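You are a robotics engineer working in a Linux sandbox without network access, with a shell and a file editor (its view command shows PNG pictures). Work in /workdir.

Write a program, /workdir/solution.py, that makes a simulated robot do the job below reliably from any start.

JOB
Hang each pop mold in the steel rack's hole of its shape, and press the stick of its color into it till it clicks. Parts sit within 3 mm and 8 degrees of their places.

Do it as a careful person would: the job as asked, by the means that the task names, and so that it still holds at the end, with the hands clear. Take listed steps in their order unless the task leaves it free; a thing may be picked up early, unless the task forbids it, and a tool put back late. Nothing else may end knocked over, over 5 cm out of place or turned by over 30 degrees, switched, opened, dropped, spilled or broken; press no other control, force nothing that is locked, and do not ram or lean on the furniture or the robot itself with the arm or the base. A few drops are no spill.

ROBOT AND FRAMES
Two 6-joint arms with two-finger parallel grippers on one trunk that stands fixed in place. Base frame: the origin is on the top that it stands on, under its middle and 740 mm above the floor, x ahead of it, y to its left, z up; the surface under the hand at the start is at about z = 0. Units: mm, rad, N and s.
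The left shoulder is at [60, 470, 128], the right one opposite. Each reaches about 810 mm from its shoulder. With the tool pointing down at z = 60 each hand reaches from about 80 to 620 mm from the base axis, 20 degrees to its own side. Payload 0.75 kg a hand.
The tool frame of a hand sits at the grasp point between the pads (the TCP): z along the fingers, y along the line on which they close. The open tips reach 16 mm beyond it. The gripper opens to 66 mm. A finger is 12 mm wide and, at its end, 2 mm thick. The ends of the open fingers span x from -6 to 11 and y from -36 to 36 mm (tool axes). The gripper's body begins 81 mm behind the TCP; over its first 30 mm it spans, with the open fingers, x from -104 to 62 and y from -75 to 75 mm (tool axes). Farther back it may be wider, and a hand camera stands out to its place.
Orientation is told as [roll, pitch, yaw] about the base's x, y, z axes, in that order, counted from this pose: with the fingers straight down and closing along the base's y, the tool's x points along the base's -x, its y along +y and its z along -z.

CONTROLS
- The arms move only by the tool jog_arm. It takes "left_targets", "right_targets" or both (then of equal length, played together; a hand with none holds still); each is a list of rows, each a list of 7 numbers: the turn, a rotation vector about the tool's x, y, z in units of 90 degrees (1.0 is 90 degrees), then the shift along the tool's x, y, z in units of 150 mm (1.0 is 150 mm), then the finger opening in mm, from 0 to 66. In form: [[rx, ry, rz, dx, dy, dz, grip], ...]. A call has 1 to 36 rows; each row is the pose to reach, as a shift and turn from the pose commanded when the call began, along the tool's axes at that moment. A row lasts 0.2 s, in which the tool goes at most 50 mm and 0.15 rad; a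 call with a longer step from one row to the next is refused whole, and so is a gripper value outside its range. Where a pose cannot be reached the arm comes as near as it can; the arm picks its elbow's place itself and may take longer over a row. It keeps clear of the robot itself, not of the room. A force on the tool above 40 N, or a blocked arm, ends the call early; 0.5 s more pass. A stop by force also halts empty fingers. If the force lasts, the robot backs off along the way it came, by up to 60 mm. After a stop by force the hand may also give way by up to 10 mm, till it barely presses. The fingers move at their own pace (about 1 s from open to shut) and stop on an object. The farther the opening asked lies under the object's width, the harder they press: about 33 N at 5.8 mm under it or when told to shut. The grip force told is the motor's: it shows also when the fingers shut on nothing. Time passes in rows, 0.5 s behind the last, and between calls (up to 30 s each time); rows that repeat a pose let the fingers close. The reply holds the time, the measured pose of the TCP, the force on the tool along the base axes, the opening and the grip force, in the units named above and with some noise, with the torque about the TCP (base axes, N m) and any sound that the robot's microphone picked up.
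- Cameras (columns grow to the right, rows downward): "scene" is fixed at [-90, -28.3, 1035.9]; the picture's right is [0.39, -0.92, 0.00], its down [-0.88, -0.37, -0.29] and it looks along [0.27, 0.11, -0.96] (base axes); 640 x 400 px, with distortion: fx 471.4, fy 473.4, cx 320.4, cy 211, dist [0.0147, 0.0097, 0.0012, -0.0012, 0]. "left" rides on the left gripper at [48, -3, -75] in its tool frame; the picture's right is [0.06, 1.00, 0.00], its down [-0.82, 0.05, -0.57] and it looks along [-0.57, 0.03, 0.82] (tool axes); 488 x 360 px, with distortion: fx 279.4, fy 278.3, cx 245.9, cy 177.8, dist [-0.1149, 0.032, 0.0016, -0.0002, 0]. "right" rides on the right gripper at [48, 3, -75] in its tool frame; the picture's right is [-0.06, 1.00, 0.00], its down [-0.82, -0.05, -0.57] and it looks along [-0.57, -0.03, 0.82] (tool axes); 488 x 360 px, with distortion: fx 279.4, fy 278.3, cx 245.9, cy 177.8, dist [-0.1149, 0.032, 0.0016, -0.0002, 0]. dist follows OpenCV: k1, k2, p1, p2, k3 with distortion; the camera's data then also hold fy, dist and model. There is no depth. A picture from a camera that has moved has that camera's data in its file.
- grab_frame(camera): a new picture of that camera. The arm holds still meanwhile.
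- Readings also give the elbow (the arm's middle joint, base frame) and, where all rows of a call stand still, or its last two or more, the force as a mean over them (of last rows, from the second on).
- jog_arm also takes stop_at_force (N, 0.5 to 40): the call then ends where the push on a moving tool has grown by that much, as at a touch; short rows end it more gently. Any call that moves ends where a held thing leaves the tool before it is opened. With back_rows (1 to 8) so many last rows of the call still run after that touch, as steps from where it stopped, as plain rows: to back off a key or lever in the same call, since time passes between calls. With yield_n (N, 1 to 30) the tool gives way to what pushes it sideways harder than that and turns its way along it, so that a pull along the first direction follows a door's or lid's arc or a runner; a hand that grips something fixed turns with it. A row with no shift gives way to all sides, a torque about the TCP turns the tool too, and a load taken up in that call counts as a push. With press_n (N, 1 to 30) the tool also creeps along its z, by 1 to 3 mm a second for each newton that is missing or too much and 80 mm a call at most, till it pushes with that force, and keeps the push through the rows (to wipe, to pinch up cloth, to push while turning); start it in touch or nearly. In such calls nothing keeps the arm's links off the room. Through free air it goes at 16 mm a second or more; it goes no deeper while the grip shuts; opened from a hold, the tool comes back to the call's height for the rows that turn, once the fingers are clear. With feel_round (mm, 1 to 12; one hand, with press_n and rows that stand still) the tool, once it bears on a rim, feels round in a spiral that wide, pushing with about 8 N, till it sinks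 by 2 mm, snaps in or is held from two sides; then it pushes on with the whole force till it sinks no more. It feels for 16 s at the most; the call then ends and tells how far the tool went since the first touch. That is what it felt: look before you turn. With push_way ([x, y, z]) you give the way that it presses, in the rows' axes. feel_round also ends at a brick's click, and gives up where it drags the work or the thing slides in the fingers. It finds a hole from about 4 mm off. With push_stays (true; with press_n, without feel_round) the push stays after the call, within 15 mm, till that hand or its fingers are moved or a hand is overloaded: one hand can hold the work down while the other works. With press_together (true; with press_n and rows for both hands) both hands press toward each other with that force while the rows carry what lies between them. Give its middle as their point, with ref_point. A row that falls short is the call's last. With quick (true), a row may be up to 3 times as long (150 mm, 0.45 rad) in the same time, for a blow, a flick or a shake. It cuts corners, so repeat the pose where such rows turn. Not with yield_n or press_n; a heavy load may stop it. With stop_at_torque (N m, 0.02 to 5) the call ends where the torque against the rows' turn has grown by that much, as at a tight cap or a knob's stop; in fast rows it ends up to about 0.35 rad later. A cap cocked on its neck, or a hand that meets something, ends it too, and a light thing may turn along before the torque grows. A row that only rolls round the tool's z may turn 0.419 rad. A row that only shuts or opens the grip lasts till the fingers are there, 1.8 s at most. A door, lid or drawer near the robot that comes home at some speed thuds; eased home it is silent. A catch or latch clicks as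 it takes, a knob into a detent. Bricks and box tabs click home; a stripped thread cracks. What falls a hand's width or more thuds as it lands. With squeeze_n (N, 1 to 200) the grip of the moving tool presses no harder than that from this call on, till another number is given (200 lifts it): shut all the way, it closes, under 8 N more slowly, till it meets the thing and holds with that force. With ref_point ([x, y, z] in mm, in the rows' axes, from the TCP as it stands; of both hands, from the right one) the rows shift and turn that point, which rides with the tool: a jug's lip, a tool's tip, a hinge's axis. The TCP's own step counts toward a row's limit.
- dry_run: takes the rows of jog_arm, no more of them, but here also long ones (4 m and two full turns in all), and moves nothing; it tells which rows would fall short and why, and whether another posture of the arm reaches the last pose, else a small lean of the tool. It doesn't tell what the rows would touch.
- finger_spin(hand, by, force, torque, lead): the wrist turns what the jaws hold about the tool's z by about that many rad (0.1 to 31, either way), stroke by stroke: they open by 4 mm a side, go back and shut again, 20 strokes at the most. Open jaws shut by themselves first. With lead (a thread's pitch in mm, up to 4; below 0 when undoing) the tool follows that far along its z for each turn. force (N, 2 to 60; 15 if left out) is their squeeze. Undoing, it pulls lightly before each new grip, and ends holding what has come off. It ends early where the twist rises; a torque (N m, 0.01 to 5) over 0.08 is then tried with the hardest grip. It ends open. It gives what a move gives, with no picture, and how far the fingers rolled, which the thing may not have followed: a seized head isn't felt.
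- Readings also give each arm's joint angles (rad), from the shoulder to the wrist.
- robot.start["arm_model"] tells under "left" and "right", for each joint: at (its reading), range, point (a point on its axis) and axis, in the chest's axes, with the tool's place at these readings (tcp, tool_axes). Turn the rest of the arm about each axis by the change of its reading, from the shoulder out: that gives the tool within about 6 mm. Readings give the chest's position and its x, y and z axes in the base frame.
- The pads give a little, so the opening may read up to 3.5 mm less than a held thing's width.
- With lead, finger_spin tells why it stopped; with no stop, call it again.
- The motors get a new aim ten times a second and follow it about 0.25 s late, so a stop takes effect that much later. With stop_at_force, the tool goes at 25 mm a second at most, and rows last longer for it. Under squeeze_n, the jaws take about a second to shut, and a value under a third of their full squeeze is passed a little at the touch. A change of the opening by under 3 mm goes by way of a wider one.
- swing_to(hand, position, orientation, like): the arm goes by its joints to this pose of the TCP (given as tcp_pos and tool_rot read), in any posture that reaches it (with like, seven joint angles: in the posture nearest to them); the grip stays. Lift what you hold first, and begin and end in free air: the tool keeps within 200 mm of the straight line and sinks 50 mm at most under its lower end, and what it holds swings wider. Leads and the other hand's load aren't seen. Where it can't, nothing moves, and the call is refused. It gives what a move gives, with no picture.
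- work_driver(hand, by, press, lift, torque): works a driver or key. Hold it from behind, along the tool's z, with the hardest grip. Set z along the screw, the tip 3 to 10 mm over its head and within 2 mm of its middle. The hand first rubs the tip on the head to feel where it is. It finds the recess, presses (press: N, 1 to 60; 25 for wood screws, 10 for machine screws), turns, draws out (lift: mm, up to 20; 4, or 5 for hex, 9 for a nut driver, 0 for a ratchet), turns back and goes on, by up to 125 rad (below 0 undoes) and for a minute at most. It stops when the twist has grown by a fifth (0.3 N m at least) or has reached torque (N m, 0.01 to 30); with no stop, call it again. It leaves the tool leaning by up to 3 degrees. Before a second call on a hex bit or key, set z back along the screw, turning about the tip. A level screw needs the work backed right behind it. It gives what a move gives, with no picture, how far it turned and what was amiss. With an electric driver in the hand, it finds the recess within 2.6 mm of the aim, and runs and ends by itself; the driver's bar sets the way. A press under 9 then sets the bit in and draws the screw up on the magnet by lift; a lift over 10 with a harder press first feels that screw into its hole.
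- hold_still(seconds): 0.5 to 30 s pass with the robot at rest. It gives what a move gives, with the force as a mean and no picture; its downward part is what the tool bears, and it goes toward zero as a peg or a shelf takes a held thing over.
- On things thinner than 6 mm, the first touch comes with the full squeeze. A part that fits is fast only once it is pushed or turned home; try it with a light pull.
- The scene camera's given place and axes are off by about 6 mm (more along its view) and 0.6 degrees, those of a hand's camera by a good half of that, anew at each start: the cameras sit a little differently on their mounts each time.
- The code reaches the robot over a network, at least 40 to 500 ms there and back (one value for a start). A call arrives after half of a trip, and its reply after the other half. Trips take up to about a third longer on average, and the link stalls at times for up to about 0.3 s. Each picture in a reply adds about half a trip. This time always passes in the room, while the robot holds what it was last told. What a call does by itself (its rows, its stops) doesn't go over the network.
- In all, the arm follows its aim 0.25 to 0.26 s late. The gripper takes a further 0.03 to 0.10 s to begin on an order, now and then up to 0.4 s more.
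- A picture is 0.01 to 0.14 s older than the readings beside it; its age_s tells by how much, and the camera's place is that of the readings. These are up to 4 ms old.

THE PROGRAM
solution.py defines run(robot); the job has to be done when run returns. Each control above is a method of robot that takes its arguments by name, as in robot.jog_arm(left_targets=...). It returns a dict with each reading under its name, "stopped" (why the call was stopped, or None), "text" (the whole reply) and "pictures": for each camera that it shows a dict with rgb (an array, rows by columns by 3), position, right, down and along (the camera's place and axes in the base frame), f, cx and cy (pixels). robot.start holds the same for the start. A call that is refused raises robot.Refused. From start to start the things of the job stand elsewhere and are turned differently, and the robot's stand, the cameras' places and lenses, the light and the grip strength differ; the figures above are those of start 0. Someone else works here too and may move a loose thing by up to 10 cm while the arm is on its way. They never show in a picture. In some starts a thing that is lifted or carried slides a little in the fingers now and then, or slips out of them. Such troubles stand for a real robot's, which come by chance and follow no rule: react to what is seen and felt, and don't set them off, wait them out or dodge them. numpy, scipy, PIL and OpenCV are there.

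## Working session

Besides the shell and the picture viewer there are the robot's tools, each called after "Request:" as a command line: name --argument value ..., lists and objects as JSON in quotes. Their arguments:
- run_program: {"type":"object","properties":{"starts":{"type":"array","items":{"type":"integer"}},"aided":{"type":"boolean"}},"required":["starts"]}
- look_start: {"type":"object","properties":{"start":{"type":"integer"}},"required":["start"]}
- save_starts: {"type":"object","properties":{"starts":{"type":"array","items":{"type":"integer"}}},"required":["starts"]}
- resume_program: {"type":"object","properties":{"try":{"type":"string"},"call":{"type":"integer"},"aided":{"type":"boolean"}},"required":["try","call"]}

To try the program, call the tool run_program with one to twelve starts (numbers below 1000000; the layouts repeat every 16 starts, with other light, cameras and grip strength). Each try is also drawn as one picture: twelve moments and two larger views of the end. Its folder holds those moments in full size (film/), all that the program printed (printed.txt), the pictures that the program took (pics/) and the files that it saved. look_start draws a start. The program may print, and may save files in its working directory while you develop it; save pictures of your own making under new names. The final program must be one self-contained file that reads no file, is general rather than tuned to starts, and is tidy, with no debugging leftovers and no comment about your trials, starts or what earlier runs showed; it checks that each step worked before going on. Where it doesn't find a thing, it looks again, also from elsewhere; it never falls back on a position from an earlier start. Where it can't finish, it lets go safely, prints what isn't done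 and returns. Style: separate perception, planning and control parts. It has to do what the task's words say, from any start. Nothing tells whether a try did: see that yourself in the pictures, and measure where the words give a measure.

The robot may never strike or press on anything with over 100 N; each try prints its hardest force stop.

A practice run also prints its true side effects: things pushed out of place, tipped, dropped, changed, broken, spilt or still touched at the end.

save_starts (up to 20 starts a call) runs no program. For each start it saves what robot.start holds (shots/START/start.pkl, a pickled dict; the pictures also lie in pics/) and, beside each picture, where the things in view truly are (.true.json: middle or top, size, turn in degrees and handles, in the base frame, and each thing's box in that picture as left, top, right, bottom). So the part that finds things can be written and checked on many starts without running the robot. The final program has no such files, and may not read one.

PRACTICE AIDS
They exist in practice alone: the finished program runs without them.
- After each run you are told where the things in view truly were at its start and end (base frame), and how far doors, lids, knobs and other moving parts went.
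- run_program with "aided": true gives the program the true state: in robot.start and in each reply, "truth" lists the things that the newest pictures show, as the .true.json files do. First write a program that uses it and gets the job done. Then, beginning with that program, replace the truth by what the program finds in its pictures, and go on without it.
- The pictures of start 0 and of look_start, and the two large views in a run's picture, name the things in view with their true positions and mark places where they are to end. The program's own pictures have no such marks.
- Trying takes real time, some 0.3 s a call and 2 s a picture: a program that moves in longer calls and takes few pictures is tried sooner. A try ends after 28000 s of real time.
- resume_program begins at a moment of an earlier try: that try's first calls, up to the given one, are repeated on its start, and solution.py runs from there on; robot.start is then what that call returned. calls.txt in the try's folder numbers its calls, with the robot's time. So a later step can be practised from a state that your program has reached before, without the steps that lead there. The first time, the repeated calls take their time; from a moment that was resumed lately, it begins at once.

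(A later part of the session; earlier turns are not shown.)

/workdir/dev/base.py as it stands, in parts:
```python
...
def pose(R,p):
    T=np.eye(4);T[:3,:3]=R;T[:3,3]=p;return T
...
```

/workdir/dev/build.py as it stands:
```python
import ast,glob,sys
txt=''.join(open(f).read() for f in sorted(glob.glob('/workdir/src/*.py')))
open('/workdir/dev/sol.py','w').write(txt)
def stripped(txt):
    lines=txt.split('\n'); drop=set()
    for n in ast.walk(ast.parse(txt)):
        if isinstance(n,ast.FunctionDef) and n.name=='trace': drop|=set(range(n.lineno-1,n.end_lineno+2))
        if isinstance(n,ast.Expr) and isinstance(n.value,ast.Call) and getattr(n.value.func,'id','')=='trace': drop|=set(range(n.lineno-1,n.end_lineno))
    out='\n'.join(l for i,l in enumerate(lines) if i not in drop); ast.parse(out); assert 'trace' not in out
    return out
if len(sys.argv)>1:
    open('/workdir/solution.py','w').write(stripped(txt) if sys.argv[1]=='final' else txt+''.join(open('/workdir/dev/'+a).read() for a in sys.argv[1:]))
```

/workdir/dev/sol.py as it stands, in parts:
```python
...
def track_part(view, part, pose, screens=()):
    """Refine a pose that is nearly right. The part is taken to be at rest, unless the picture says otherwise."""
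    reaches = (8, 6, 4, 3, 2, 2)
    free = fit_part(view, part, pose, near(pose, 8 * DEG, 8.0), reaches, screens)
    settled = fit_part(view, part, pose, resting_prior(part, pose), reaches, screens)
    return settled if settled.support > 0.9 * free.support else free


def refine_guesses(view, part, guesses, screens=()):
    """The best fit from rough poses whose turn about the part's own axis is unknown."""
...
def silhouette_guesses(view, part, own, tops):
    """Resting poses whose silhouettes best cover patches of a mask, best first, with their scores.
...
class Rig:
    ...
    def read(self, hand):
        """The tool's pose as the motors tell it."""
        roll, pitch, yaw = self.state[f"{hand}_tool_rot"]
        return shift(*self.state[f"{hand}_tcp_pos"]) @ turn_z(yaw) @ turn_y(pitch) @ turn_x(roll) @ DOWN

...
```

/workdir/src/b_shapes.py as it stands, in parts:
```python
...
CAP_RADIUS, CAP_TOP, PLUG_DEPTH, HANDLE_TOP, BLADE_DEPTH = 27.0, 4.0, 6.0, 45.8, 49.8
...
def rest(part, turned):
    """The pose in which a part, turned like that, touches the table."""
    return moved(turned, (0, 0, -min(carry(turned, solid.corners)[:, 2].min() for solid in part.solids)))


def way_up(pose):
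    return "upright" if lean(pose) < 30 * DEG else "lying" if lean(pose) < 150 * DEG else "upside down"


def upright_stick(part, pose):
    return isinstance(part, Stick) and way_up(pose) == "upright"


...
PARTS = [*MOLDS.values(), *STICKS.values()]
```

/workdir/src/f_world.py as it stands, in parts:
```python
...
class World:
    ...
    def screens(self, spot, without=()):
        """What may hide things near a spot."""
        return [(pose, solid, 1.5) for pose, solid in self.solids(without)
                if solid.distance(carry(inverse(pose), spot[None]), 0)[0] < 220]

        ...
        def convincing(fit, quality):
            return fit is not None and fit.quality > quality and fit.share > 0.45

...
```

View /workdir/view/a.png

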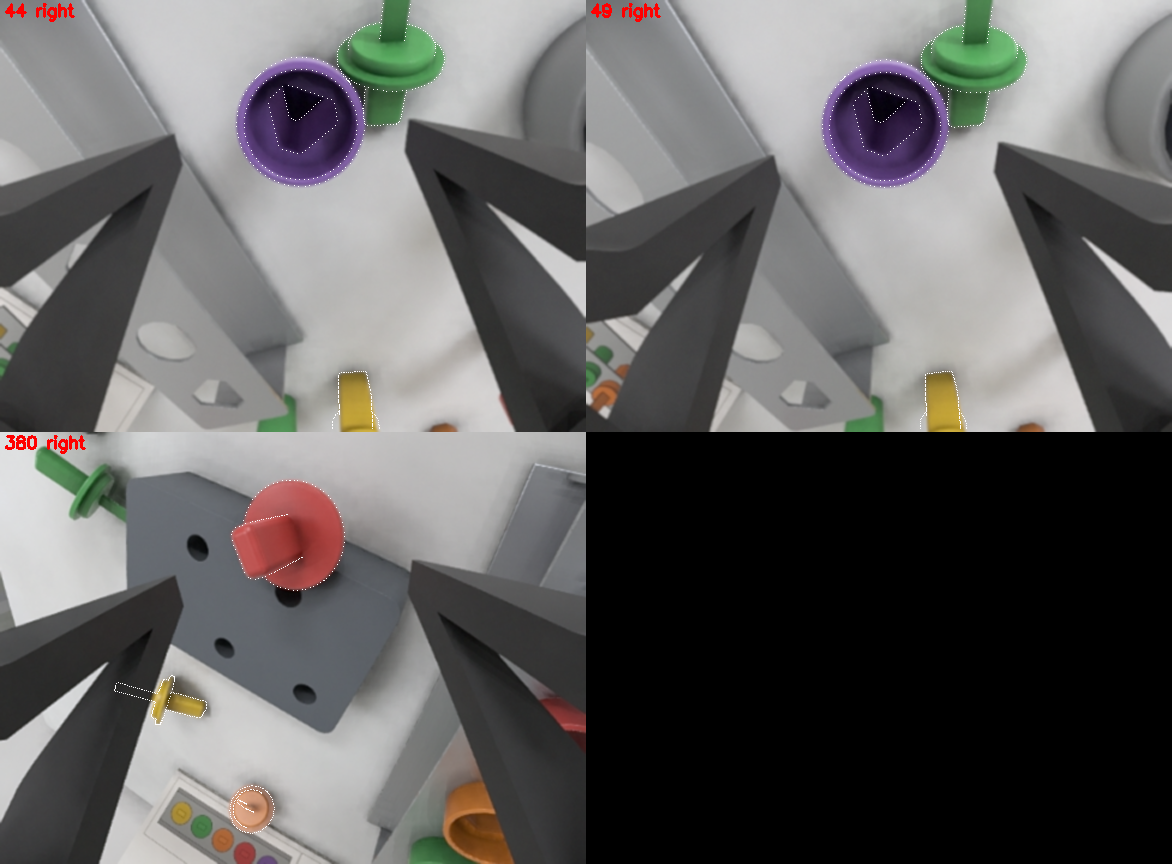

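```bash
cd /workdir; ls; ls dev src; wc -l src/*.py; cat src/f_world.py
```

```text
dev
lsttruth.py
pics
runs
shots
solution.py
src
src_v1
start0
view
dev:
al1.py
base.py
build.py
cal_004_start1.pkl
cal_007_start12.pkl
cal_007_start7.pkl
cal_007_start9.pkl
crop.py
dbg.py
e1.py
e2.py
e3.py
e4.py
e5.py
e_al.py
e_roll.py
e_roll2.py
e_up.py
e_up2.py
e_up3.py
e_up4.py
ed.py
final_v1.py
fing.py
fit0.py
fit1.py
fr1.py
g1.py
g2.py
g3.py
g4.py
g5.py
guard.py
h1.py
holds.py
holds_011.pkl
holds_014.pkl
holds_015.pkl
holds_016.pkl
holds_019.pkl
hp.py
inj.py
inj2.py
k1.py
k2.py
k3.py
k4.py
k5.py
kin1.py
lg.py
m1.py
m2.py
m3.py
m3_0.pkl
m3_1.pkl
m4.py
mk_roll.py
moves.pkl
names.py
off.py
p1.py
p2.py
p3.py
p4.py
p5.py
p6.py
p7.py
p8.py
p9.py
q1.py
q2.py
rackfits.pkl
rackfits2.pkl
rg.py
rg2.py
rg3.py
rg_sol.pkl
rg_sol_old.pkl
ro1.py
ro2.py
ro3.py
ro4.py
ro5.py
ro6.py
ro7.py
ro8.py
roll.pkl
s1.py
s2.py
s3.py
s4.py
s5.py
seat.py
seated.pkl
sight_010_start0.pkl
sight_010_start12.pkl
sight_010_start5.pkl
sight_010_start7.pkl
sk.py
slim.py
sol.py
sol_old.py
t_cal.py
thin.py
tr.py
up.py
up2.py
up3.py
upright.pkl
vis0.py
vw.py
w1.py
y1.py

src:
a_geometry.py
b_shapes.py
c_perception.py
d_calibration.py
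e_parts.py
f_world.py
g_planning.py
h_control.py
i_job.py
   179 src/a_geometry.py
   196 src/b_shapes.py
   391 src/c_perception.py
    94 src/d_calibration.py
   215 src/e_parts.py
   232 src/f_world.py
   391 src/g_planning.py
   148 src/h_control.py
   622 src/i_job.py
  2468 total


# =====================================================================================
# Perception: what is known of the room
# =====================================================================================

@dataclass
class Hold:
    """A part in a hand, and the tool's pose in the part's frame."""
    hand: str
    part: object
    grasp: np.ndarray
    width: float
    refusals: int = 0        # how often it did not go down into its place


class World:
    """Where each thing was last seen."""

    MOVED_AT_MOST = 150.0

    def __init__(self):
        self.furniture = {}          # name -> pose
        self.poses = {}              # part -> pose; none for a part that is held or lost
        self.measured = set()        # parts whose pose comes from a close look
        self.placed = set()          # parts that were seen to be home
        self.dead_ends = []          # (part, spot) where a close look did not find it
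        self.hold = None
        self.wall = 580.0            # on the left: right by the arm's foot, unless the table is seen to go on

    def home(self, part):
        """Where a part belongs."""
        seat = self.furniture["rack"] @ hole(part.colour) @ shift(0, 0, COLLAR_DEPTH)
        mold = MOLDS[part.colour]
        if isinstance(part, Stick) and mold in self.placed:
            seat[:3, 3] = self.poses[mold][:3, 3]
        return seat

    def seated(self, part):
        """Whether a part is roughly at its home."""
        return part in self.poses and alike(self.poses[part], self.home(part), 15, 14 * DEG)

    def misfit(self, part):
        """How far a part is from home: sideways, upwards, in lean and in turn."""
        offset = inverse(self.home(part)) @ self.poses[part]
        turn = off_symmetry(heading(offset[:3, 0]), part.symmetry)
        return np.abs([np.hypot(*offset[:2, 3]), offset[2, 3], lean(offset), turn])

    def solids(self, without=()):
        """(pose, solid) of everything on the table."""
        things = [(pose, FURNITURE[name]) for name, pose in self.furniture.items() if name not in without]
        things += [(pose, part.solids) for part, pose in self.poses.items() if part not in without]
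        return STAND + [(pose, solid) for pose, solids in things for solid in solids]

    def screens(self, spot, without=()):
        """What may hide things near a spot."""
        return [(pose, solid, 1.5) for pose, solid in self.solids(without)
                if solid.distance(carry(inverse(pose), spot[None]), 0)[0] < 220]

    def forget(self, part):
        self.poses.pop(part, None)
        self.measured.discard(part)
        self.placed.discard(part)

    def note(self, part, pose, measured):
        self.poses[part] = pose
        (self.measured.add if measured else self.measured.discard)(part)
        self.wall = max(self.wall, pose[1, 3] + 90)

    def move_rack(self, pose):
        """The rack is seen at this pose; what hangs in it has gone along."""
        for part in [part for part in PARTS if self.seated(part)]:
            self.poses[part] = pose @ inverse(self.furniture["rack"]) @ self.poses[part]
        self.furniture["rack"] = pose

    def tops(self, spot):
        """Heights that a part near this spot could rest at; none where the spot is a print."""
        def local(name):
            return carry(inverse(self.furniture[name]), spot[None])[0] if name in self.furniture else np.full(3, 1e4)

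        if (abs(local("leaflet")[0]) < 260 and local("leaflet")[1] > -3) or np.hypot(*local("carton")[:2]) < 130:
            return []
        heights = [0.0]
        if (np.abs(local("block")[:2]) < (150, 110)).all() or "block" not in self.furniture:
            heights.append(BLOCK_TOP)
        if (np.abs(local("rack")[:2]) < (200, 80)).all():
            heights += [RACK_TOP, RACK_TOP + COLLAR_DEPTH]
        return heights

    def unexplained(self, view, colour, known, margin):
        """The pixels of a colour that none of the known parts, nor the held one, accounts for."""
        taken = np.zeros(view.labels.shape, np.uint8)
        for part in known:
            view.paint(taken, self.poses[part], part.solids)
        if view.load is not None:
            view.paint(taken, *view.load)
        return view.mask(colour) & (cv2.dilate(taken, np.ones((2 * margin + 1,) * 2)) == 0)

    def loose(self, colour):
        """The parts of a colour that are neither home nor in a hand."""
        return [part for part in (MOLDS[colour], STICKS[colour])
                if part not in self.placed and not (self.hold and self.hold.part is part)]

    def survey_furniture(self, view, known=()):
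        """Look for the furniture in a picture from afar, except what is known; tells what it found."""
        finders = dict(rack=find_rack, block=find_block, leaflet=find_leaflet, carton=find_carton)
        found = {name: pose for name, find in finders.items() if name not in known and (pose := find(view)) is not None}
        self.furniture.update(found)
        self.wall = max(self.wall, find_table_edge(view) or 0)
        return set(found)

    def rack_from_afar(self, view):
        """The rack's pose in a picture from afar, or None."""
        colours = [colour for colour in COLOURS if self.seated(MOLDS[colour])]
        return find_filled_rack(view, self.furniture["rack"], colours) if colours else find_rack(view)

    def survey_from_afar(self, view):
        """Give lost parts a rough pose, by their silhouettes."""
        def fresh(part, pose):
            return not any(part is missed and np.linalg.norm(pose[:2, 3] - spot[:2]) < 45
                           for missed, spot in self.dead_ends)

        def separate(choice):
            middles = [carry(pose, part.middle[None]) for _, part, pose in choice if pose is not None]
            return len(middles) < 2 or np.linalg.norm(middles[0] - middles[1]) > 45

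        for colour in COLOURS:
            own = self.unexplained(view, colour, [part for part in self.poses if part.colour == colour], 5)
            options = [[(0.25, part, None)] + [(score, part, pose) for score, pose
                                               in silhouette_guesses(view, part, own, self.tops) if fresh(part, pose)]
                       for part in self.loose(colour) if part not in self.poses]
            choices = filter(separate, itertools.product(*options))
            for _, part, pose in max(choices, key=lambda choice: sum(option[0] for option in choice)):
                if pose is not None:
                    self.note(part, pose, measured=False)

    def survey_closely(self, view):
        """Measure the loose parts that a hand's picture shows well, and tell which they are."""
        self.follow_block(view)
        seen = set()
        for colour in COLOURS:
            wanted = self.loose(colour)
            known = [part for part in self.placed if part.colour == colour]
            while wanted:
                own = self.unexplained(view, colour, known, 7)
                fits = {part: fit for part in wanted if (fit := self.measure(view, part, own))}
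                if not fits:
                    break
                part = max(fits, key=lambda candidate: fits[candidate].support * fits[candidate].quality)
                pose = fits[part].pose
                self.note(part, turned_by_handle(view, pose) if upright_stick(part, pose) else pose, measured=True)
                wanted.remove(part)
                known.append(part)
                seen.add(part)
            for part in wanted:
                if part in self.poses and any(alike(self.poses[part], self.poses[other_part], 40, np.pi)
                                              for other_part in seen if other_part.colour == colour):
                    self.forget(part)
        return seen

    def measure(self, view, part, own):
        """A convincing fit of a part to the unexplained pixels of its colour, or None."""
        last = self.poses[part] if part in self.measured else None

        def tops(spot):
            in_range = last is None or np.linalg.norm(spot[:2] - last[:2, 3]) < self.MOVED_AT_MOST
            return self.tops(spot) if in_range and np.linalg.norm(spot - view.pose[:3, 3]) < 420 else []

        def convincing(fit, quality):
            return fit is not None and fit.quality > quality and fit.share > 0.45

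        if own.sum() < 300:
            return None
        if last is not None:
            fit = track_part(view, part, last, self.screens(last[:3, 3], [part]))
            if convincing(fit, 0.66):
                return fit
        guesses = [pose for score, pose in silhouette_guesses(view, part, own, tops) if score > 0.2]
        rough, fits = [other_part for other_part in PARTS if other_part not in self.measured], []
        for way in sorted(set(map(way_up, guesses))):
            batch = [pose for pose in guesses if way_up(pose) == way][:4]
            fit = refine_guesses(view, part, batch, self.screens(batch[0][:3, 3], [part, *rough]))
            if convincing(fit, self.quality_needed(part, fit.pose)):
                fits.append(fit)
        return max(fits, key=lambda fit: fit.support * fit.quality, default=None)

    def quality_needed(self, part, pose):
        """A stick is believed to be upright only where something holds it up, and hardly to be in mid-air."""
        tops = self.tops(pose[:3, 3])
        if upright_stick(part, pose):
            return 0.48 if any(abs(pose[2, 3] - PLUG_DEPTH / 2 - top) < 9 for top in tops if top) else np.inf
        lowest = (pose - rest(part, pose))[2, 3]
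        return 0.48 if isinstance(part, Mold) or any(abs(lowest - top) < 9 for top in [0, *tops]) else 0.74

    def follow_block(self, view):
        if "block" in self.furniture:
            block = self.furniture["block"]
            fit = fit_plate(view, BLOCK_EDGES, block, near(block, (0.5 * DEG, 0.5 * DEG, 3 * DEG), (12, 12, 1)),
                            (18, 12, 8, 5, 3, 2), self.screens(block[:3, 3], ["block"]))
            if fit.support > 35 and fit.quality > 0.6:
                self.furniture["block"] = levelled(fit.pose, BLOCK_TOP)

    def sight_hole(self, view, colour):
        """Measure the rack in a close look at one of its holes; tells whether that hole is there, and open."""
        rack = self.furniture["rack"]
        screens = self.screens(rack[:3, 3], ["rack"])
        fit = fit_plate(view, RACK_EDGES, rack, near(rack, 0.4 * DEG, (2, 2, 1)), (6, 4, 3, 2, 2), screens)
        if fit.quality < 0.7:
            fits = [fit_plate(view, RACK_EDGES, start, near(start, (0.4 * DEG, 0.4 * DEG, 2 * DEG), (6, 6, 1)),
                              (10, 6, 4, 3, 2, 2), screens) for start in scattered(rack)]
            fit = max([fit, *fits], key=lambda trial: trial.support)
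        rim = fit_plate(view, HOLE_EDGES[colour], fit.pose, near(fit.pose, 0.05 * DEG, 0.3), (2,), screens)
        if min(fit.quality, rim.quality) < 0.5 or fit.support < 22:
            return False
        self.move_rack(levelled(fit.pose, fit.pose[2, 3]))
        return True

    def sight_seated(self, view, part):
        """Measure a part that should be at its home; tells whether it is about there."""
        pose = self.poses[part]
        screens = self.screens(pose[:3, 3], [part, MOLDS[part.colour]])
        fit = track_part(view, part.at_home, pose, screens)
        if fit.quality < 0.65:
            anew = refine_guesses(view, part.at_home, scattered(pose), screens)
            fit = max(fit, anew, key=lambda trial: trial.support)
        if fit.quality < 0.52 or not alike(fit.pose, pose, 16, 16 * DEG) or (self.home(part) - fit.pose)[2, 3] > 8:
            return False
        drift = (fit.pose - pose)[:3, 3] * (1, 1, 0)
        if part in self.placed and np.linalg.norm(drift) > 4:
            self.move_rack(moved(self.furniture["rack"], drift))
        self.note(part, fit.pose, measured=True)
        return True
```

```bash
cd /workdir; cat src/e_parts.py; cat dev/rg.py dev/rg2.py dev/rg3.py dev/up2.py
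```

```text
# =====================================================================================
# Perception: molds and sticks
# =====================================================================================

def part_edges(view, part, pose, spacing):
    """The edges of a part that the camera would see: its contours and, for a mold, its inside."""
    eye = (inverse(pose) @ view.pose)[:3, 3]
    groups = []
    for solid in part.solids:
        local = carry(inverse(view.pose) @ pose, solid.corners)
        flat = local[:, :2] / np.maximum(local[:, 2:], 1.0)
        hull = cv2.convexHull(flat.astype(np.float32), returnPoints=False)[:, 0]
        edges = Edges.along(solid.corners[hull], spacing, outline=True)
        shown = np.ones(len(edges), bool)
        for rest in part.solids:
            if rest is not solid and len(edges):
                shown &= ~rest.blocks(eye, edges.points, 0.3)
                edges.outline &= ~rest.blocks(eye, eye + 4 * (edges.points - eye), 0.0)
        groups.append(edges[shown])
    if eye[2] > 0:
        for depth, line in enumerate(part.openings):
            edges = Edges.along(line, spacing)
            for nearer in part.openings[:depth]:
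                share = (nearer[0, 2] - eye[2]) / (edges.points[:, 2] - eye[2])
                edges = edges[within(nearer, eye + share[:, None] * (edges.points - eye), 0.8)]
            groups.append(edges)
    return Edges.join(groups)


def within(outline, points, margin):
    """Which points lie inside a convex, anticlockwise outline by more than the margin."""
    sides = unit(np.roll(outline, -1, 0) - outline)
    offsets = points[:, None] - outline
    return (sides[:, 0] * offsets[..., 1] - sides[:, 1] * offsets[..., 0] > margin).all(1)


def fit_part(view, part, pose, prior, reaches, screens=()):
    spacing = max(2.0, 3 * np.linalg.norm(pose[:3, 3] - view.pose[:3, 3]) / view.focal[0])
    own = view.mask(part.colour)
    foreign = cv2.erode(((view.labels >= 0) & ~own).astype(np.float32), np.ones((5, 5)))

    def model(trial):
        edges = part_edges(view, part, trial, spacing)
        covered = sample(foreign, view.project(edges.points, trial)[None])[0] > 0.5
        return edges[view.unscreened(edges.points, trial, screens) & ~covered]

    fit = fit_edges(view, model, pose, prior, reaches, own.astype(np.float32), bleed=0.4)
    fit.share = fit.count / max(len(part_edges(view, part, fit.pose, spacing)), 1)
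    return fit


def resting_prior(part, pose):
    """A prior that says how a part in about this pose must rest: level, or on its flange and one end."""
    if min(lean(pose), np.pi - lean(pose)) < 6 * DEG:
        loose = near(pose, 20 * DEG, 8.0)
        return lambda trial: np.r_[loose(trial), trial[:2, 2] / (0.15 * DEG)]

    def lows(trial):
        heights = [(solid.corners @ trial[2, :3]).min() + trial[2, 3] for solid in part.solids]
        return np.array([heights[0], min(heights[1:])])

    top = min((0.0, BLOCK_TOP, RACK_TOP), key=lambda z: abs(lows(pose)[0] - z))
    loose = near(pose, 12 * DEG, 10.0)
    return lambda trial: np.r_[loose(trial), (lows(trial) - top) / 2.5, np.diff(lows(trial)) / 0.15]


def track_part(view, part, pose, screens=()):
    """Refine a pose that is nearly right. The part is taken to be at rest, unless the picture says otherwise."""
    reaches = (8, 6, 4, 3, 2, 2)
    free = fit_part(view, part, pose, near(pose, 8 * DEG, 8.0), reaches, screens)
    settled = fit_part(view, part, pose, resting_prior(part, pose), reaches, screens)
    return settled if settled.support > 0.9 * free.support else free


def refine_guesses(view, part, guesses, screens=()):
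    """The best fit from rough poses whose turn about the part's own axis is unknown."""
    rough = [fit_part(view, part, trial, near(trial, (DEG, DEG, 8 * DEG), 15), (10, 7, 4), screens)
             for guess in guesses for trial in guess @ turn_z(part.rolls)]
    rough.sort(key=lambda fit: -fit.support * fit.quality)
    fits = [track_part(view, part, fit.pose, screens) for fit in rough[:3]]
    return max(fits, key=lambda fit: fit.support * fit.quality, default=None)


def turned_by_handle(view, pose):
    """A stick's pose with the turn that the end face of its handle shows, if that is clearly a better one."""
    if unit((inverse(pose) @ view.pose)[:3, 3] - (0, 0, HANDLE_TOP))[2] < 0.6:
        return pose
    cell, turns, image = 0.4, np.arange(90) * 2 * DEG, np.log(view.rgb + 0.06)
    x, y = np.meshgrid(*[np.arange(-42, 43) * cell] * 2)
    grid = np.dstack([x, y, np.full_like(x, HANDLE_TOP - 1.2)])
    centred = np.exp(-0.5 * (x * x + y * y) / 6 ** 2) * (np.hypot(x, y) < 5)

    def score(turn):
        face, total = sample(image, view.project(grid, pose @ turn_z(turn))), 0
        for axis, (reach, length) in enumerate((HANDLE_HALF[::-1], HANDLE_HALF)):
            along, offset = int(2 * (length - 2.5) / cell) | 1, round((reach - 0.8) / cell)
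            side, across = ((along, 1), (1, 5)) if axis == 0 else ((1, along), (5, 1))
            slope = np.linalg.norm(cv2.blur(np.gradient(face, cell, axis=axis), side), axis=2)
            edge = cv2.blur(slope / (slope + 0.4), across)
            total = total + along * (np.roll(edge, offset, axis) + np.roll(edge, -offset, axis))
        return (total * centred).max()

    scores = np.array([score(turn) for turn in turns])
    return pose @ turn_z(off_symmetry(turns[scores.argmax()], 2)) if scores.max() > 1.12 * scores[0] else pose


def silhouette_guesses(view, part, own, tops):
    """Resting poses whose silhouettes best cover patches of a mask, best first, with their scores.

    tops(spot) gives the heights of what the part could rest on there.
    """
    hidden = np.zeros(own.shape, np.uint8)
    for pose, solid, _ in view.screens:
        view.paint(hidden, pose, [solid])
    worth = np.where(own, 1.0, np.where(view.labels == View.NEUTRAL, -1.0, -0.4) * (hidden == 0)).astype(np.float32)
    best = []
    for pixel, spot, area in patches(view, own, 40.0):
        if 350 < area < 25000:
            kept = []
            guesses = patch_guesses(view, part, worth, pixel, spot, area, tops(spot))
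            for score, pose in sorted(guesses, key=lambda guess: -guess[0]):
                new_way = all(way_up(pose) != way_up(known) for _, known in kept)
                if new_way or (len(kept) < 4 and not any(alike(pose, known, 20, 25 * DEG) for _, known in kept)):
                    kept.append((score, pose))
            best += kept
    return sorted(best, key=lambda guess: -guess[0])


def patch_guesses(view, part, worth, pixel, spot, area, heights):
    """Slide the silhouette of each resting pose over one patch."""
    size, margin, per_mm = 130, 22, 0.55
    scale = per_mm * np.linalg.norm(spot - view.pose[:3, 3]) / view.focal[0]
    origin = pixel - size / 2 / scale
    matrix = np.c_[scale * np.eye(2), (0.5 - origin) * scale - 0.5]
    window = cv2.warpAffine(cv2.GaussianBlur(worth, (0, 0), 0.4 / scale), matrix, (size, size))
    for (odds, resting), height in itertools.product(part.rests, heights):
        if carry(resting, part.hull)[:, 2].min() + height < -10:
            continue
        middle = carry(resting, part.middle[None])[0]
        spot = view.at_height(pixel, middle[2] + height)
        pose = moved(resting, spot - middle)
        stencil = view.paint(np.zeros((size - 2 * margin,) * 2, np.uint8), pose, part.solids,
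                             origin + margin / scale, scale).astype(np.float32)
        _, score, _, corner = cv2.minMaxLoc(cv2.matchTemplate(window, stencil, cv2.TM_CCORR))
        found = view.at_height(pixel + (np.array(corner) - margin) / scale, spot[2])
        if found is not None:
            covered = max(stencil.sum(), 1)
            score *= odds * (0.9 if height and lean(pose) > 0.1 else 1)
            yield score / np.clip(area * per_mm ** 2, covered, 1.6 * covered), moved(pose, found - spot)


def alike(a, b, distance, angle):
    """Whether two poses of a part have about the same place and axis."""
    return np.linalg.norm(a[:3, 3] - b[:3, 3]) < distance and a[:3, 2] @ b[:3, 2] > np.cos(angle)


def bears_out(view, part, pose, screens=()):
    """Whether a picture has the part's colour where a pose puts it, as far as that is in sight."""
    points = part.hull * (0.8, 0.8, 0.9)
    pixels = view.project(points[view.unscreened(points, pose, screens)], pose)
    return len(pixels) < 3 or sample(view.mask(part.colour).astype(np.float32), pixels[None]).mean() > 0.55


def measure_grasp(view, tool, hold, gap):
    """Where a held part really sits: the tool's pose in its frame, or None if it is not seen."""
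    expected = tool @ inverse(hold.grasp)
    pinch = tool @ shift(*PINCH)

    def tried(swing, slide, reaches=(14, 10, 6, 4, 3, 2, 2)):
        start = pinch @ shift(0, 0, slide) @ turn_y(swing) @ inverse(pinch) @ expected
        carrier = inverse(start) @ pinch
        loose = near(start @ carrier, (2.5 * DEG, 8 * DEG, 6 * DEG), (4, 0.7, 4))
        return fit_part(view, hold.part, start, lambda pose: loose(pose @ carrier), reaches)

    def merit(trial):
        """The farther a fit has the part swing in the fingers, the better it has to be."""
        return trial.support * trial.quality / (1 + min(apart(trial.pose, expected)[1] / (35 * DEG), 0.25))

    fit = max(tried(0, 0, (4, 3, 2, 2)), tried(0, 0), key=merit)
    if fit.quality < 0.65:
        fits = [tried(swing * DEG, slide) for swing in range(-60, 61, 12) for slide in (-4, 3, 10)]
        fit = max([fit, *fits], key=merit)
    if fit.quality < 0.45 or fit.support < 15:
        return None
    by_handle = isinstance(hold.part, Stick) and hold.width / 2 in HANDLE_HALF
    return inverse(rolled_in_fingers(view, tool, hold, gap, fit.pose) if by_handle else fit.pose) @ tool


def rolled_in_fingers(view, tool, hold, gap, pose):
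    """The pose of a stick that is held by its handle, with its roll put right.

    Fingers square up a handle that they hold the narrow way. The wide way it can stay rolled between
    two of its corners: then their gap tells by how much, and the picture which way round.
    """
    wide = hold.width / 2 == HANDLE_HALF[0]
    corner = np.subtract(HANDLE_HALF, HANDLE_ROUNDING)
    off_diagonal = np.arccos(min(((gap + PAD_GIVE) / 2 - HANDLE_ROUNDING) / np.hypot(*corner), 1))
    size, beyond = heading(corner) - off_diagonal, heading(corner) + off_diagonal
    rolled = wide and size > 3 * DEG
    pose = turned_by_handle(view, pose) if rolled else pose
    roll = off_symmetry(heading((inverse(pose) @ tool)[:3, 1]) + (0 if wide else np.pi / 2), 2)
    if not rolled:
        return pose @ turn_z(roll)
    if abs(abs(roll) - beyond) < 12 * DEG:
        return pose

    def merit(way):
        start = pose @ turn_z(roll + way * max(size, 8 * DEG))
        fit = fit_part(view, hold.part, start, near(start, (2 * DEG, 2 * DEG, 0.3 * DEG), 1.5), (4, 3, 2, 2))
        return fit.support * fit.quality

    lasting = size if size > 16 * DEG else 0.7 * size        # a slight roll may square up as the stick is pressed
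    return pose @ turn_z(roll + max((-1, 1), key=merit) * lasting)
import sys,glob,os,pickle,time,importlib,numpy as np
sys.path.insert(0,'/workdir/dev')
S=importlib.import_module(sys.argv[1]); BY={p.name:p for p in S.PARTS}; out={}; t0=time.process_time()
for r in sorted(glob.glob('/workdir/runs/02[12]*')):
    if '27183' in r: continue
    V={e['n']:e for e in pickle.load(open(r+'/log.pkl','rb'))['views']}
    ns=[int(l.split()[0]) for l in open(r+'/say.txt') if ' found ' in l]
    for n in ns[::2]:
        if n not in V: continue
        e=V[n]; v=S.View(e['p'],e['pose']); w=S.World(); v.screens=[(e['tool'],s,2.0) for s in S.finger_solids(e['gap'])]
        w.furniture=dict(e['furniture']); w.poses={BY[k]:x for k,x in e['poses'].items()}; w.placed={BY[k] for k in e['placed']}; w.measured=set(w.placed)
        out[r[-8:],n]={p.name:w.poses[p] for p in w.survey_closely(v)}
    del V
pickle.dump(out,open(f'rg_{sys.argv[1]}.pkl','wb')); print(sys.argv[1],len(out),time.process_time()-t0)
from vw import *
A,B=(pickle.load(open(f'rg_{k}.pkl','rb')) for k in ('sol_old','sol')); same=0
f=lambda x:None if x is None else (x[:3,3].round().astype(int).tolist(),round(lean(x)/DEG))
for k in A:
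    for n in set(A[k])|set(B[k]):
        a,b=A[k].get(n),B[k].get(n)
        if a is not None and b is not None and alike(a,b,2,3*DEG): same+=1
        else: print(k,n,f(a),'->',f(b))
print(same)
from vw import *
import sol
ims=[]
_r=sol.refine_guesses
def spy(view,part,guesses,screens=()):
    f=_r(view,part,guesses,screens)
    if part.colour==C: print('    ',part.name,way_up(guesses[0]),len(guesses),f.pose[:3,3].round(),round(lean(f.pose)/DEG),round(f.support),round(f.quality,2),round(f.share,2))
    return f
sol.refine_guesses=spy
for run,n,C in (('021_start2006',44,'yellow'),('022_start223606',49,'yellow'),('021_start2009',380,'green')):
    e={e['n']:e for e in log(run)['views']}[n]; v,w=rebuild(e); w.measured=set(w.placed)
    print(run,n); seen=w.survey_closely(v); im=picture(e,1.2,False)
    for p in seen: draw(im,v,p,w.poses[p],1.2)
    ims.append(im)
cv2.imwrite('/workdir/view/a.png',grid(ims,2))
from vw import *
d=log('022_start27183'); P=STICKS['purple']
for e in d['views']:
    if 241<=e['n']<=935 and not e['hold']:
        v,w=rebuild(e)
        if e['hand']=='scene':
            w.forget(P); w.survey_from_afar(v)
        else:
            px=v.project(np.array([[150.,-135,40]]))
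            if not v.inside(px)[0] or v.mask('purple').sum()<300: continue
            if P not in w.survey_closely(v): print(e['n'],e['hand'],'-'); continue
        x=w.poses.get(P)
        print(e['n'],e['hand'],None if x is None else (x[:3,3].round().tolist(),round(lean(x)/DEG),round(heading(x[:3,0])/DEG)%180))
```

```bash
cd /workdir; cat src/b_shapes.py; diff <(cat dev/sol_old.py) <(python3 dev/build.py >/dev/null; cat dev/sol.py)
```

```text
# =====================================================================================
# Geometry: shapes of the things
# =====================================================================================

COLOURS = ("purple", "red", "orange", "green", "yellow")      # in the order of the leaflet
HUES = dict(purple=272, red=359, orange=24, green=125, yellow=46)
SYMMETRY = dict(purple=3, red=24, orange=6, green=2, yellow=4)

# Two reaches each of: the rack's hole, the mold's top and foot, its cavity's top and floor.
CUTS = dict(purple=((19.8, 15.5), (19.8, 13.8), (16.9, 11.1), (15.3, 11.9), (16.5, 10.6)),
            red=((19.9, 19.9), (19.2, 19.2), (14.8, 14.8), (15.3, 15.3), (14.2, 14.2)),
            orange=((19.4, 19.4), (18.4, 18.4), (15.5, 15.5), (14.9, 14.9), (13.4, 13.4)),
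            green=((23.5, 15.3), (22.3, 14.8), (18.2, 10.5), (18.3, 11.5), (16.8, 10.6)),
            yellow=((17.6, 21.7), (16.4, 21.0), (14.1, 19.0), (13.6, 16.9), (12.1, 16.2)))

RACK_TOP, HOLE_PITCH, BLOCK_TOP = 72.0, 64.0, 52.0
COLLAR_RADIUS, COLLAR_DEPTH, MOLD_DEPTH = 25.0, 18.0, 82.0
CAP_RADIUS, CAP_TOP, PLUG_DEPTH, HANDLE_TOP, BLADE_DEPTH = 27.0, 4.0, 6.0, 45.8, 49.8
HANDLE_HALF, HANDLE_ROUNDING, BLADE_HALF = (10.8, 6.3), 1.2, (5.9, 1.4)
LEAFLET_LEAN = 27 * DEG
OPEN = 66.0                  # the fingers' widest gap
FINGERTIP = 16.5             # how far they reach along the tool's z
PINCH = (2.5, 0.0, 8.0)      # the middle of their tips' pads, in the tool's frame
PAD_GIVE = 0.65              # by how much their gap reads under the width that they hold


def polygon(reaches):
    """The convex outline whose sides, at evenly spread directions, lie that far from the middle."""
    angles = np.arange(len(reaches)) * 2 * np.pi / len(reaches)
    normals = np.c_[np.cos(angles), np.sin(angles)]
    return np.array([np.linalg.solve(normals[[i - 1, i]], [reaches[i - 1], reaches[i]])
                     for i in range(len(reaches))])


def ellipse(a, b=None, corners=36):
    angles = np.arange(corners) * 2 * np.pi / corners
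    return np.c_[a * np.cos(angles), (b or a) * np.sin(angles)]


def rectangle(a, b, bevel=0.0):
    if not bevel:
        return np.array([[a, -b], [a, b], [-a, b], [-a, -b]], float)
    corner = (a + b - bevel) / np.sqrt(2)
    return polygon([a, corner, b, corner] * 2)


def section(colour, reaches):
    """The outline that goes with a colour: triangle, circle, hexagon, oval or square."""
    if colour in ("red", "green"):
        return ellipse(*reaches, corners=24)
    return polygon(reaches * 4) if colour == "yellow" else polygon(reaches * 3) @ [[0, 1], [-1, 0]]


def ring(outline, z):
    return np.c_[outline, np.full(len(outline), float(z))]


class Solid:
    """A convex body, given by its corners."""

    def __init__(self, *rings):
        self.corners = np.vstack(rings)
        self.planes = np.unique(np.round(ConvexHull(self.corners).equations, 5), axis=0)
        self.low, self.high = self.corners.min(0), self.corners.max(0)

    def blocks(self, eye, points, margin):
        """Which sight lines from the eye to the points pass through the body, grown by margin."""
        start = self.planes[:, :3] @ eye + self.planes[:, 3] - margin
        slope = (points - eye) @ self.planes[:, :3].T
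        crossing = -start / np.where(np.abs(slope) < 1e-9, 1e-9, slope)
        enters = np.where(slope < 0, crossing, 0).max(1)
        leaves = np.where(slope >= 0, crossing, 1).min(1)
        return np.maximum(enters, 0) < np.minimum(leaves, 1)

    def distance(self, points, horizon):
        """How far points are outside the body, at the least; rough beyond the horizon."""
        gaps = np.linalg.norm(np.maximum(np.maximum(self.low - points, points - self.high), 0), axis=1)
        close = gaps < horizon
        nearest = (points[close] @ self.planes[:, :3].T + self.planes[:, 3]).max(1)
        gaps[close] = np.where(gaps[close] > 0, np.maximum(gaps[close], nearest), nearest)
        return gaps


def box(x, y, z):
    return Solid(np.array(list(itertools.product(x, y, z)), float))


def cylinder(radius, bottom, top, corners=12):
    return Solid(ring(ellipse(radius, corners=corners), bottom), ring(ellipse(radius, corners=corners), top))


def finger_solids(gap):
    """The two fingers in the tool's frame: for each, the tapering tip and the knuckle."""
    tip = np.array([[7.5, 0, 16.5], [7.5, 1.6, 16.5], [-2.3, 0, 16.5], [-2.3, 1.6, 16.5],
                    [21, 0, -50], [21, 31, -50], [-26, 7, -50], [-26, 31, -50]])
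    knuckle = np.array(list(itertools.product((-28, 27), (3, 34), (-81, -40))), float)
    return [Solid((corners + [0, gap / 2, 0]) * [1, side, 1]) for side in (-1, 1) for corners in (tip, knuckle)]


def hole(colour):
    """A hole's frame in the rack's frame."""
    return shift(HOLE_PITCH * (COLOURS.index(colour) - 2), 0, 0)


# The rack's and the block's origins are the middles of their top faces; the leaflet's is the
# middle of its foot, with y to its back.
FURNITURE = dict(
    rack=[box((-170, 170), (-40, 40), (-3, 0)), box((-170, 170), (-50, 50), (-RACK_TOP, 3 - RACK_TOP)),
          box((-170, -158), (-40, 40), (-RACK_TOP, 0)), box((158, 170), (-40, 40), (-RACK_TOP, 0))],
    block=[box((-95, 95), (-58, 58), (-BLOCK_TOP, 0))],
    leaflet=[Solid(ring(rectangle(215, 100) + [0, 95], 0), ring(rectangle(215, 10) + [0, 138], 270))],
    carton=[cylinder(90, 0, 180)])

# The parts of the robot that never move: the camera's mast and the arms' feet, with the room it keeps round these.
STAND = [(np.eye(4), cylinder(52, 0, 45)), (np.eye(4), cylinder(34, 0, 110)), (np.eye(4), cylinder(24, 0, 700)),
         (np.eye(4), box((-90, 110), (-110, 110), (540, 800)))] + [
    (shift(60, 470 * side, 0), solid) for side in (-1, 1)
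    for solid in (cylinder(118, 0, 32), cylinder(85, 0, 98), cylinder(56, 0, 170), box((-200, 0), (-65, 65), (0, 70)))]

# The room that a parked arm takes up.
PARKED = {hand: (shift(60, 460 * side, 0), box((-60, 320), (-90, 90), (290, 540)))
          for hand, side in zip(HANDS, (1, -1))}


class Mold:
    """Its origin is the middle of its rim, z up, turned like its hole."""

    def __init__(self, colour):
        self.colour, self.name, self.symmetry = colour, f"{colour} mold", SYMMETRY[colour]
        _, top, foot, ledge, floor = (section(colour, reaches) for reaches in CUTS[colour])
        collar, lip = ellipse(COLLAR_RADIUS), ellipse(COLLAR_RADIUS - 0.5)
        self.solids = [Solid(ring(lip, 0), ring(collar, -0.5), ring(collar, -COLLAR_DEPTH)),
                       Solid(ring(top, -COLLAR_DEPTH), ring(foot, -MOLD_DEPTH))]
        self.openings = [ring(ellipse(21.9), 0), ring(ledge, -15), ring(floor, -79.5)]
        self.middle = np.array([0, 0, -35.0])
        self.rolls = np.arange(0, 360 / self.symmetry, 20) * DEG
        self.hull = np.vstack([ring(ellipse(COLLAR_RADIUS, corners=12), z) for z in (0, -COLLAR_DEPTH)]
                              + [ring(ellipse(20, corners=8), z) for z in (-40, -60, -MOLD_DEPTH)])
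        self.crown = self.hull[:24]          # the part of it that shows when it is home
        self.at_home = self                  # what to look for then
        self.standing, self.lying = rest(self, np.eye(4)), rest(self, turn_x(82 * DEG))
        self.rests = [(1.0, self.standing), (0.8, rest(self, turn_x(np.pi)))]
        self.rests += [(0.85, pose) for pose in HEADINGS @ self.lying]


class Stick:
    """Its origin is the middle of its cap's underside, z along the handle, x along the handle's width."""

    def __init__(self, colour):
        self.colour, self.name, self.symmetry = colour, f"{colour} stick", 2
        cap, lip = ellipse(CAP_RADIUS), ellipse(CAP_RADIUS - 0.5)
        handle, blade = rectangle(*HANDLE_HALF, bevel=2.5), rectangle(*BLADE_HALF)
        self.solids = [Solid(ring(lip, 0), ring(cap, 0.5), ring(cap, CAP_TOP - 0.5), ring(lip, CAP_TOP)),
                       Solid(ring(ellipse(21.5), 0), ring(ellipse(21.5), 1 - PLUG_DEPTH),
                             ring(ellipse(20.5), -PLUG_DEPTH)),
                       Solid(ring(handle, CAP_TOP), ring(handle, HANDLE_TOP - 2.5),
                             ring(rectangle(*np.subtract(HANDLE_HALF, 2.5)), HANDLE_TOP)),
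                       Solid(ring(blade, -PLUG_DEPTH), ring(blade, -BLADE_DEPTH))]
        self.openings = []
        self.middle = np.array([0, 0, 3.0])
        self.rolls = np.arange(0, 180, 30) * DEG
        self.hull = np.vstack([ring(ellipse(CAP_RADIUS, corners=12), 2), ring(handle[::2], HANDLE_TOP),
                               ring(blade, -BLADE_DEPTH), [[0, 0, -25], [0, 0, 25]]])
        self.crown = self.hull[:16]
        self.at_home = copy.copy(self)       # cap and handle, on top of the mold's collar
        self.at_home.solids = [self.solids[0], self.solids[2], MOLDS[colour].solids[0]]
        edgeways = turn_z(np.pi / 2)
        self.on_handle = [rest(self, turn_x(116.3 * DEG)), rest(self, turn_x(109.5 * DEG) @ edgeways)]
        self.on_blade = [rest(self, turn_x(63 * DEG)), rest(self, turn_x(68 * DEG) @ edgeways)]
        self.rests = [(0.95, pose) for pose in HEADINGS[:12:3] @ shift(0, 0, PLUG_DEPTH)]
        self.rests += [(0.9, pose) for pose in HEADINGS[:12:3] @ rest(self, turn_x(np.pi))]
        for odds, lying in zip((1.0, 0.9, 0.97), self.on_handle + self.on_blade):
            self.rests += [(odds, pose) for pose in HEADINGS @ lying]


HEADINGS = turn_z(np.arange(24) * 15 * DEG)


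def rest(part, turned):
    """The pose in which a part, turned like that, touches the table."""
    return moved(turned, (0, 0, -min(carry(turned, solid.corners)[:, 2].min() for solid in part.solids)))


def way_up(pose):
    return "upright" if lean(pose) < 30 * DEG else "lying" if lean(pose) < 150 * DEG else "upside down"


def upright_stick(part, pose):
    return isinstance(part, Stick) and way_up(pose) == "upright"


MOLDS = {colour: Mold(colour) for colour in COLOURS}
STICKS = {colour: Stick(colour) for colour in COLOURS}
PARTS = [*MOLDS.values(), *STICKS.values()]
351a352
>         self.rests += [(0.9, pose) for pose in HEADINGS[:12:3] @ rest(self, turn_x(np.pi))]
363a365,368
> def way_up(pose):
>     return "upright" if lean(pose) < 30 * DEG else "lying" if lean(pose) < 150 * DEG else "upside down"
> 
> 
365c370
<     return isinstance(part, Stick) and lean(pose) < 30 * DEG
---
>     return isinstance(part, Stick) and way_up(pose) == "upright"
979c984,985
<                 if len(kept) < 4 and not any(alike(pose, known, 20, 25 * DEG) for _, known in kept):
---
>                 new_way = all(way_up(pose) != way_up(known) for _, known in kept)
>                 if new_way or (len(kept) < 4 and not any(alike(pose, known, 20, 25 * DEG) for _, known in kept)):
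1247,1257c1253,1268
<         guesses = [pose for score, pose in silhouette_guesses(view, part, own, tops)[:4] if score > 0.2]
<         if not guesses:
<             return None
<         rough = [other_part for other_part in PARTS if other_part not in self.measured]
<         fit = refine_guesses(view, part, guesses, self.screens(guesses[0][:3, 3], [part, *rough]))
<         return fit if convincing(fit, 0.48) and (isinstance(part, Mold) or self.could_stand(fit.pose)) else None
< 
<     def could_stand(self, pose):
<         """A stick is upright only where something holds it up."""
<         return lean(pose) > 30 * DEG or any(abs(pose[2, 3] - PLUG_DEPTH / 2 - top) < 9
<                                             for top in self.tops(pose[:3, 3]) if top)
---
>         guesses = [pose for score, pose in silhouette_guesses(view, part, own, tops) if score > 0.2]
>         rough, fits = [other_part for other_part in PARTS if other_part not in self.measured], []
>         for way in sorted(set(map(way_up, guesses))):
>             batch = [pose for pose in guesses if way_up(pose) == way][:4]
>             fit = refine_guesses(view, part, batch, self.screens(batch[0][:3, 3], [part, *rough]))
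>             if convincing(fit, self.quality_needed(part, fit.pose)):
>                 fits.append(fit)
>         return max(fits, key=lambda fit: fit.support * fit.quality, default=None)
> 
>     def quality_needed(self, part, pose):
>         """A stick is believed to be upright only where something holds it up, and hardly to be in mid-air."""
>         tops = self.tops(pose[:3, 3])
>         if upright_stick(part, pose):
>             return 0.48 if any(abs(pose[2, 3] - PLUG_DEPTH / 2 - top) < 9 for top in tops if top) else np.inf
>         lowest = (pose - rest(part, pose))[2, 3]
>         return 0.48 if isinstance(part, Mold) or any(abs(lowest - top) < 9 for top in [0, *tops]) else 0.74
1338c1349
<             add(-33, rolls, (84, 100, 116, 132), 2 * BLADE_HALF[axis], (7, 7), 2 + axis)
---
>             add(-33, rolls, (84, 100, 116, 132, 148, 164), 2 * BLADE_HALF[axis], (7, 7), 2 + axis)
1359c1370
<     if isinstance(part, Mold) or lean(pose) < 30 * DEG:
---
>     if isinstance(part, Mold) or way_up(pose) != "lying":
2091c2102,2103
<         for hand, slant in itertools.product(self.hands_for(pose[:3, 3]), (35 if upright_stick(part, pose) else 5, 25)):
---
>         slants = (5, 25) if isinstance(part, Mold) or way_up(pose) == "lying" else (35, 25)
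>         for hand, slant in itertools.product(self.hands_for(pose[:3, 3]), slants):
```

```bash
cd /workdir; cat dev/ed.py | head -30; python3 - <<'E'
import re
p='src/f_world.py'; s=open(p).read()
old=s[s.index('        def convincing(fit, quality):'):s.index('    def follow_block')]
new='''        if own.sum() < 300:
            return None
        if last is not None:
            fit = track_part(view, part, last, self.screens(last[:3, 3], [part]))
            if fit.quality > 0.66 and fit.share > 0.45:
                return fit
        guesses = [pose for score, pose in silhouette_guesses(view, part, own, tops) if score > 0.2]
        rough, fits = [other_part for other_part in PARTS if other_part not in self.measured], []
        for way in sorted(set(map(way_up, guesses))):
            batch = [pose for pose in guesses if way_up(pose) == way][:4]
            fits.append(refine_guesses(view, part, batch, self.screens(batch[0][:3, 3], [part, *rough])))
        best = max((fit for fit in fits if fit.quality > self.quality_needed(part, fit.pose)),
                   key=lambda fit: fit.support * fit.quality, default=None)
        return best if best is not None and best.share > 0.45 else None

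    def quality_needed(self, part, pose):
        """A stick is believed to be upright only where something holds it up, and hardly to be in mid-air."""
        tops = self.tops(pose[:3, 3])
        if upright_stick(part, pose):
            return 0.48 if any(abs(pose[2, 3] - PLUG_DEPTH / 2 - top) < 9 for top in tops if top) else np.inf
        lowest = (pose - rest(part, pose))[2, 3]
        return 0.48 if isinstance(part, Mold) or lowest < 9 or any(abs(lowest - top) < 9 for top in tops) else 0.74

'''
s=s.replace(old,new); open(p,'w').write(s)
E
python3 dev/build.py; cd dev; (timeout 200 python3 rg3.py; timeout 300 python3 up2.py) 2>&1 | tail -50
```

```text
import glob
def _path(f): return f if '/' in f else glob.glob('/workdir/src/'+f+'*')[0]
def sub(f,a,b):
    f=_path(f); s=open(f).read(); assert s.count(a)==1,(f,s.count(a),a); open(f,'w').write(s.replace(a,b))
def cut(f,a,b,new):
    f=_path(f); s=open(f).read(); assert s.count(a)==1,(f,s.count(a),a); i=s.index(a); j=s.index(b,i) if b else len(s); open(f,'w').write(s[:i]+new+s[j:])
363 right -
366 left -
434 right -
474 left ([152.0, -141.0, 45.0], 180, 9)
504 scene ([153.0, -143.0, 46.0], 180, 45)
511 right -
515 right -
606 right -
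660 right ([153.0, -140.0, 45.0], 180, 73)
747 left -
749 left ([153.0, -139.0, 47.0], 180, 17)
756 right ([151.0, -140.0, 44.0], 180, 17)
758 right ([152.0, -140.0, 46.0], 180, 15)
760 right ([153.0, -140.0, 46.0], 180, 15)
764 left ([152.0, -140.0, 46.0], 180, 49)
766 left ([152.0, -140.0, 47.0], 180, 50)
773 right ([152.0, -141.0, 46.0], 180, 13)
776 right ([152.0, -142.0, 46.0], 180, 17)
785 right ([152.0, -141.0, 46.0], 180, 148)
787 right ([152.0, -141.0, 46.0], 180, 150)
791 left ([152.0, -139.0, 47.0], 180, 17)
793 left ([152.0, -140.0, 46.0], 180, 23)
796 scene ([153.0, -143.0, 46.0], 180, 45)
799 scene ([153.0, -143.0, 46.0], 180, 45)
802 scene ([153.0, -142.0, 46.0], 180, 45)
805 right ([153.0, -140.0, 45.0], 180, 20)
807 right ([152.0, -141.0, 46.0], 180, 166)
813 right ([152.0, -142.0, 46.0], 180, 16)
819 left ([153.0, -141.0, 46.0], 180, 19)
821 left -
858 left -
866 right ([151.0, -140.0, 44.0], 180, 17)
868 scene ([153.0, -143.0, 46.0], 180, 45)
870 right ([152.0, -140.0, 46.0], 180, 13)
872 right ([152.0, -140.0, 46.0], 180, 13)
876 left ([152.0, -140.0, 46.0], 180, 52)
878 left ([153.0, -140.0, 46.0], 180, 20)
881 scene ([153.0, -143.0, 46.0], 180, 45)
884 scene ([153.0, -142.0, 46.0], 180, 45)
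887 right ([152.0, -141.0, 46.0], 180, 18)
893 left ([154.0, -140.0, 46.0], 180, 20)
895 left -
899 right -
904 left -
909 right ([152.0, -140.0, 45.0], 180, 10)
914 left -
917 right ([152.0, -140.0, 44.0], 180, 42)
919 right -
924 right ([153.0, -141.0, 46.0], 180, 20)
927 right ([153.0, -142.0, 45.0], 177, 24)
```

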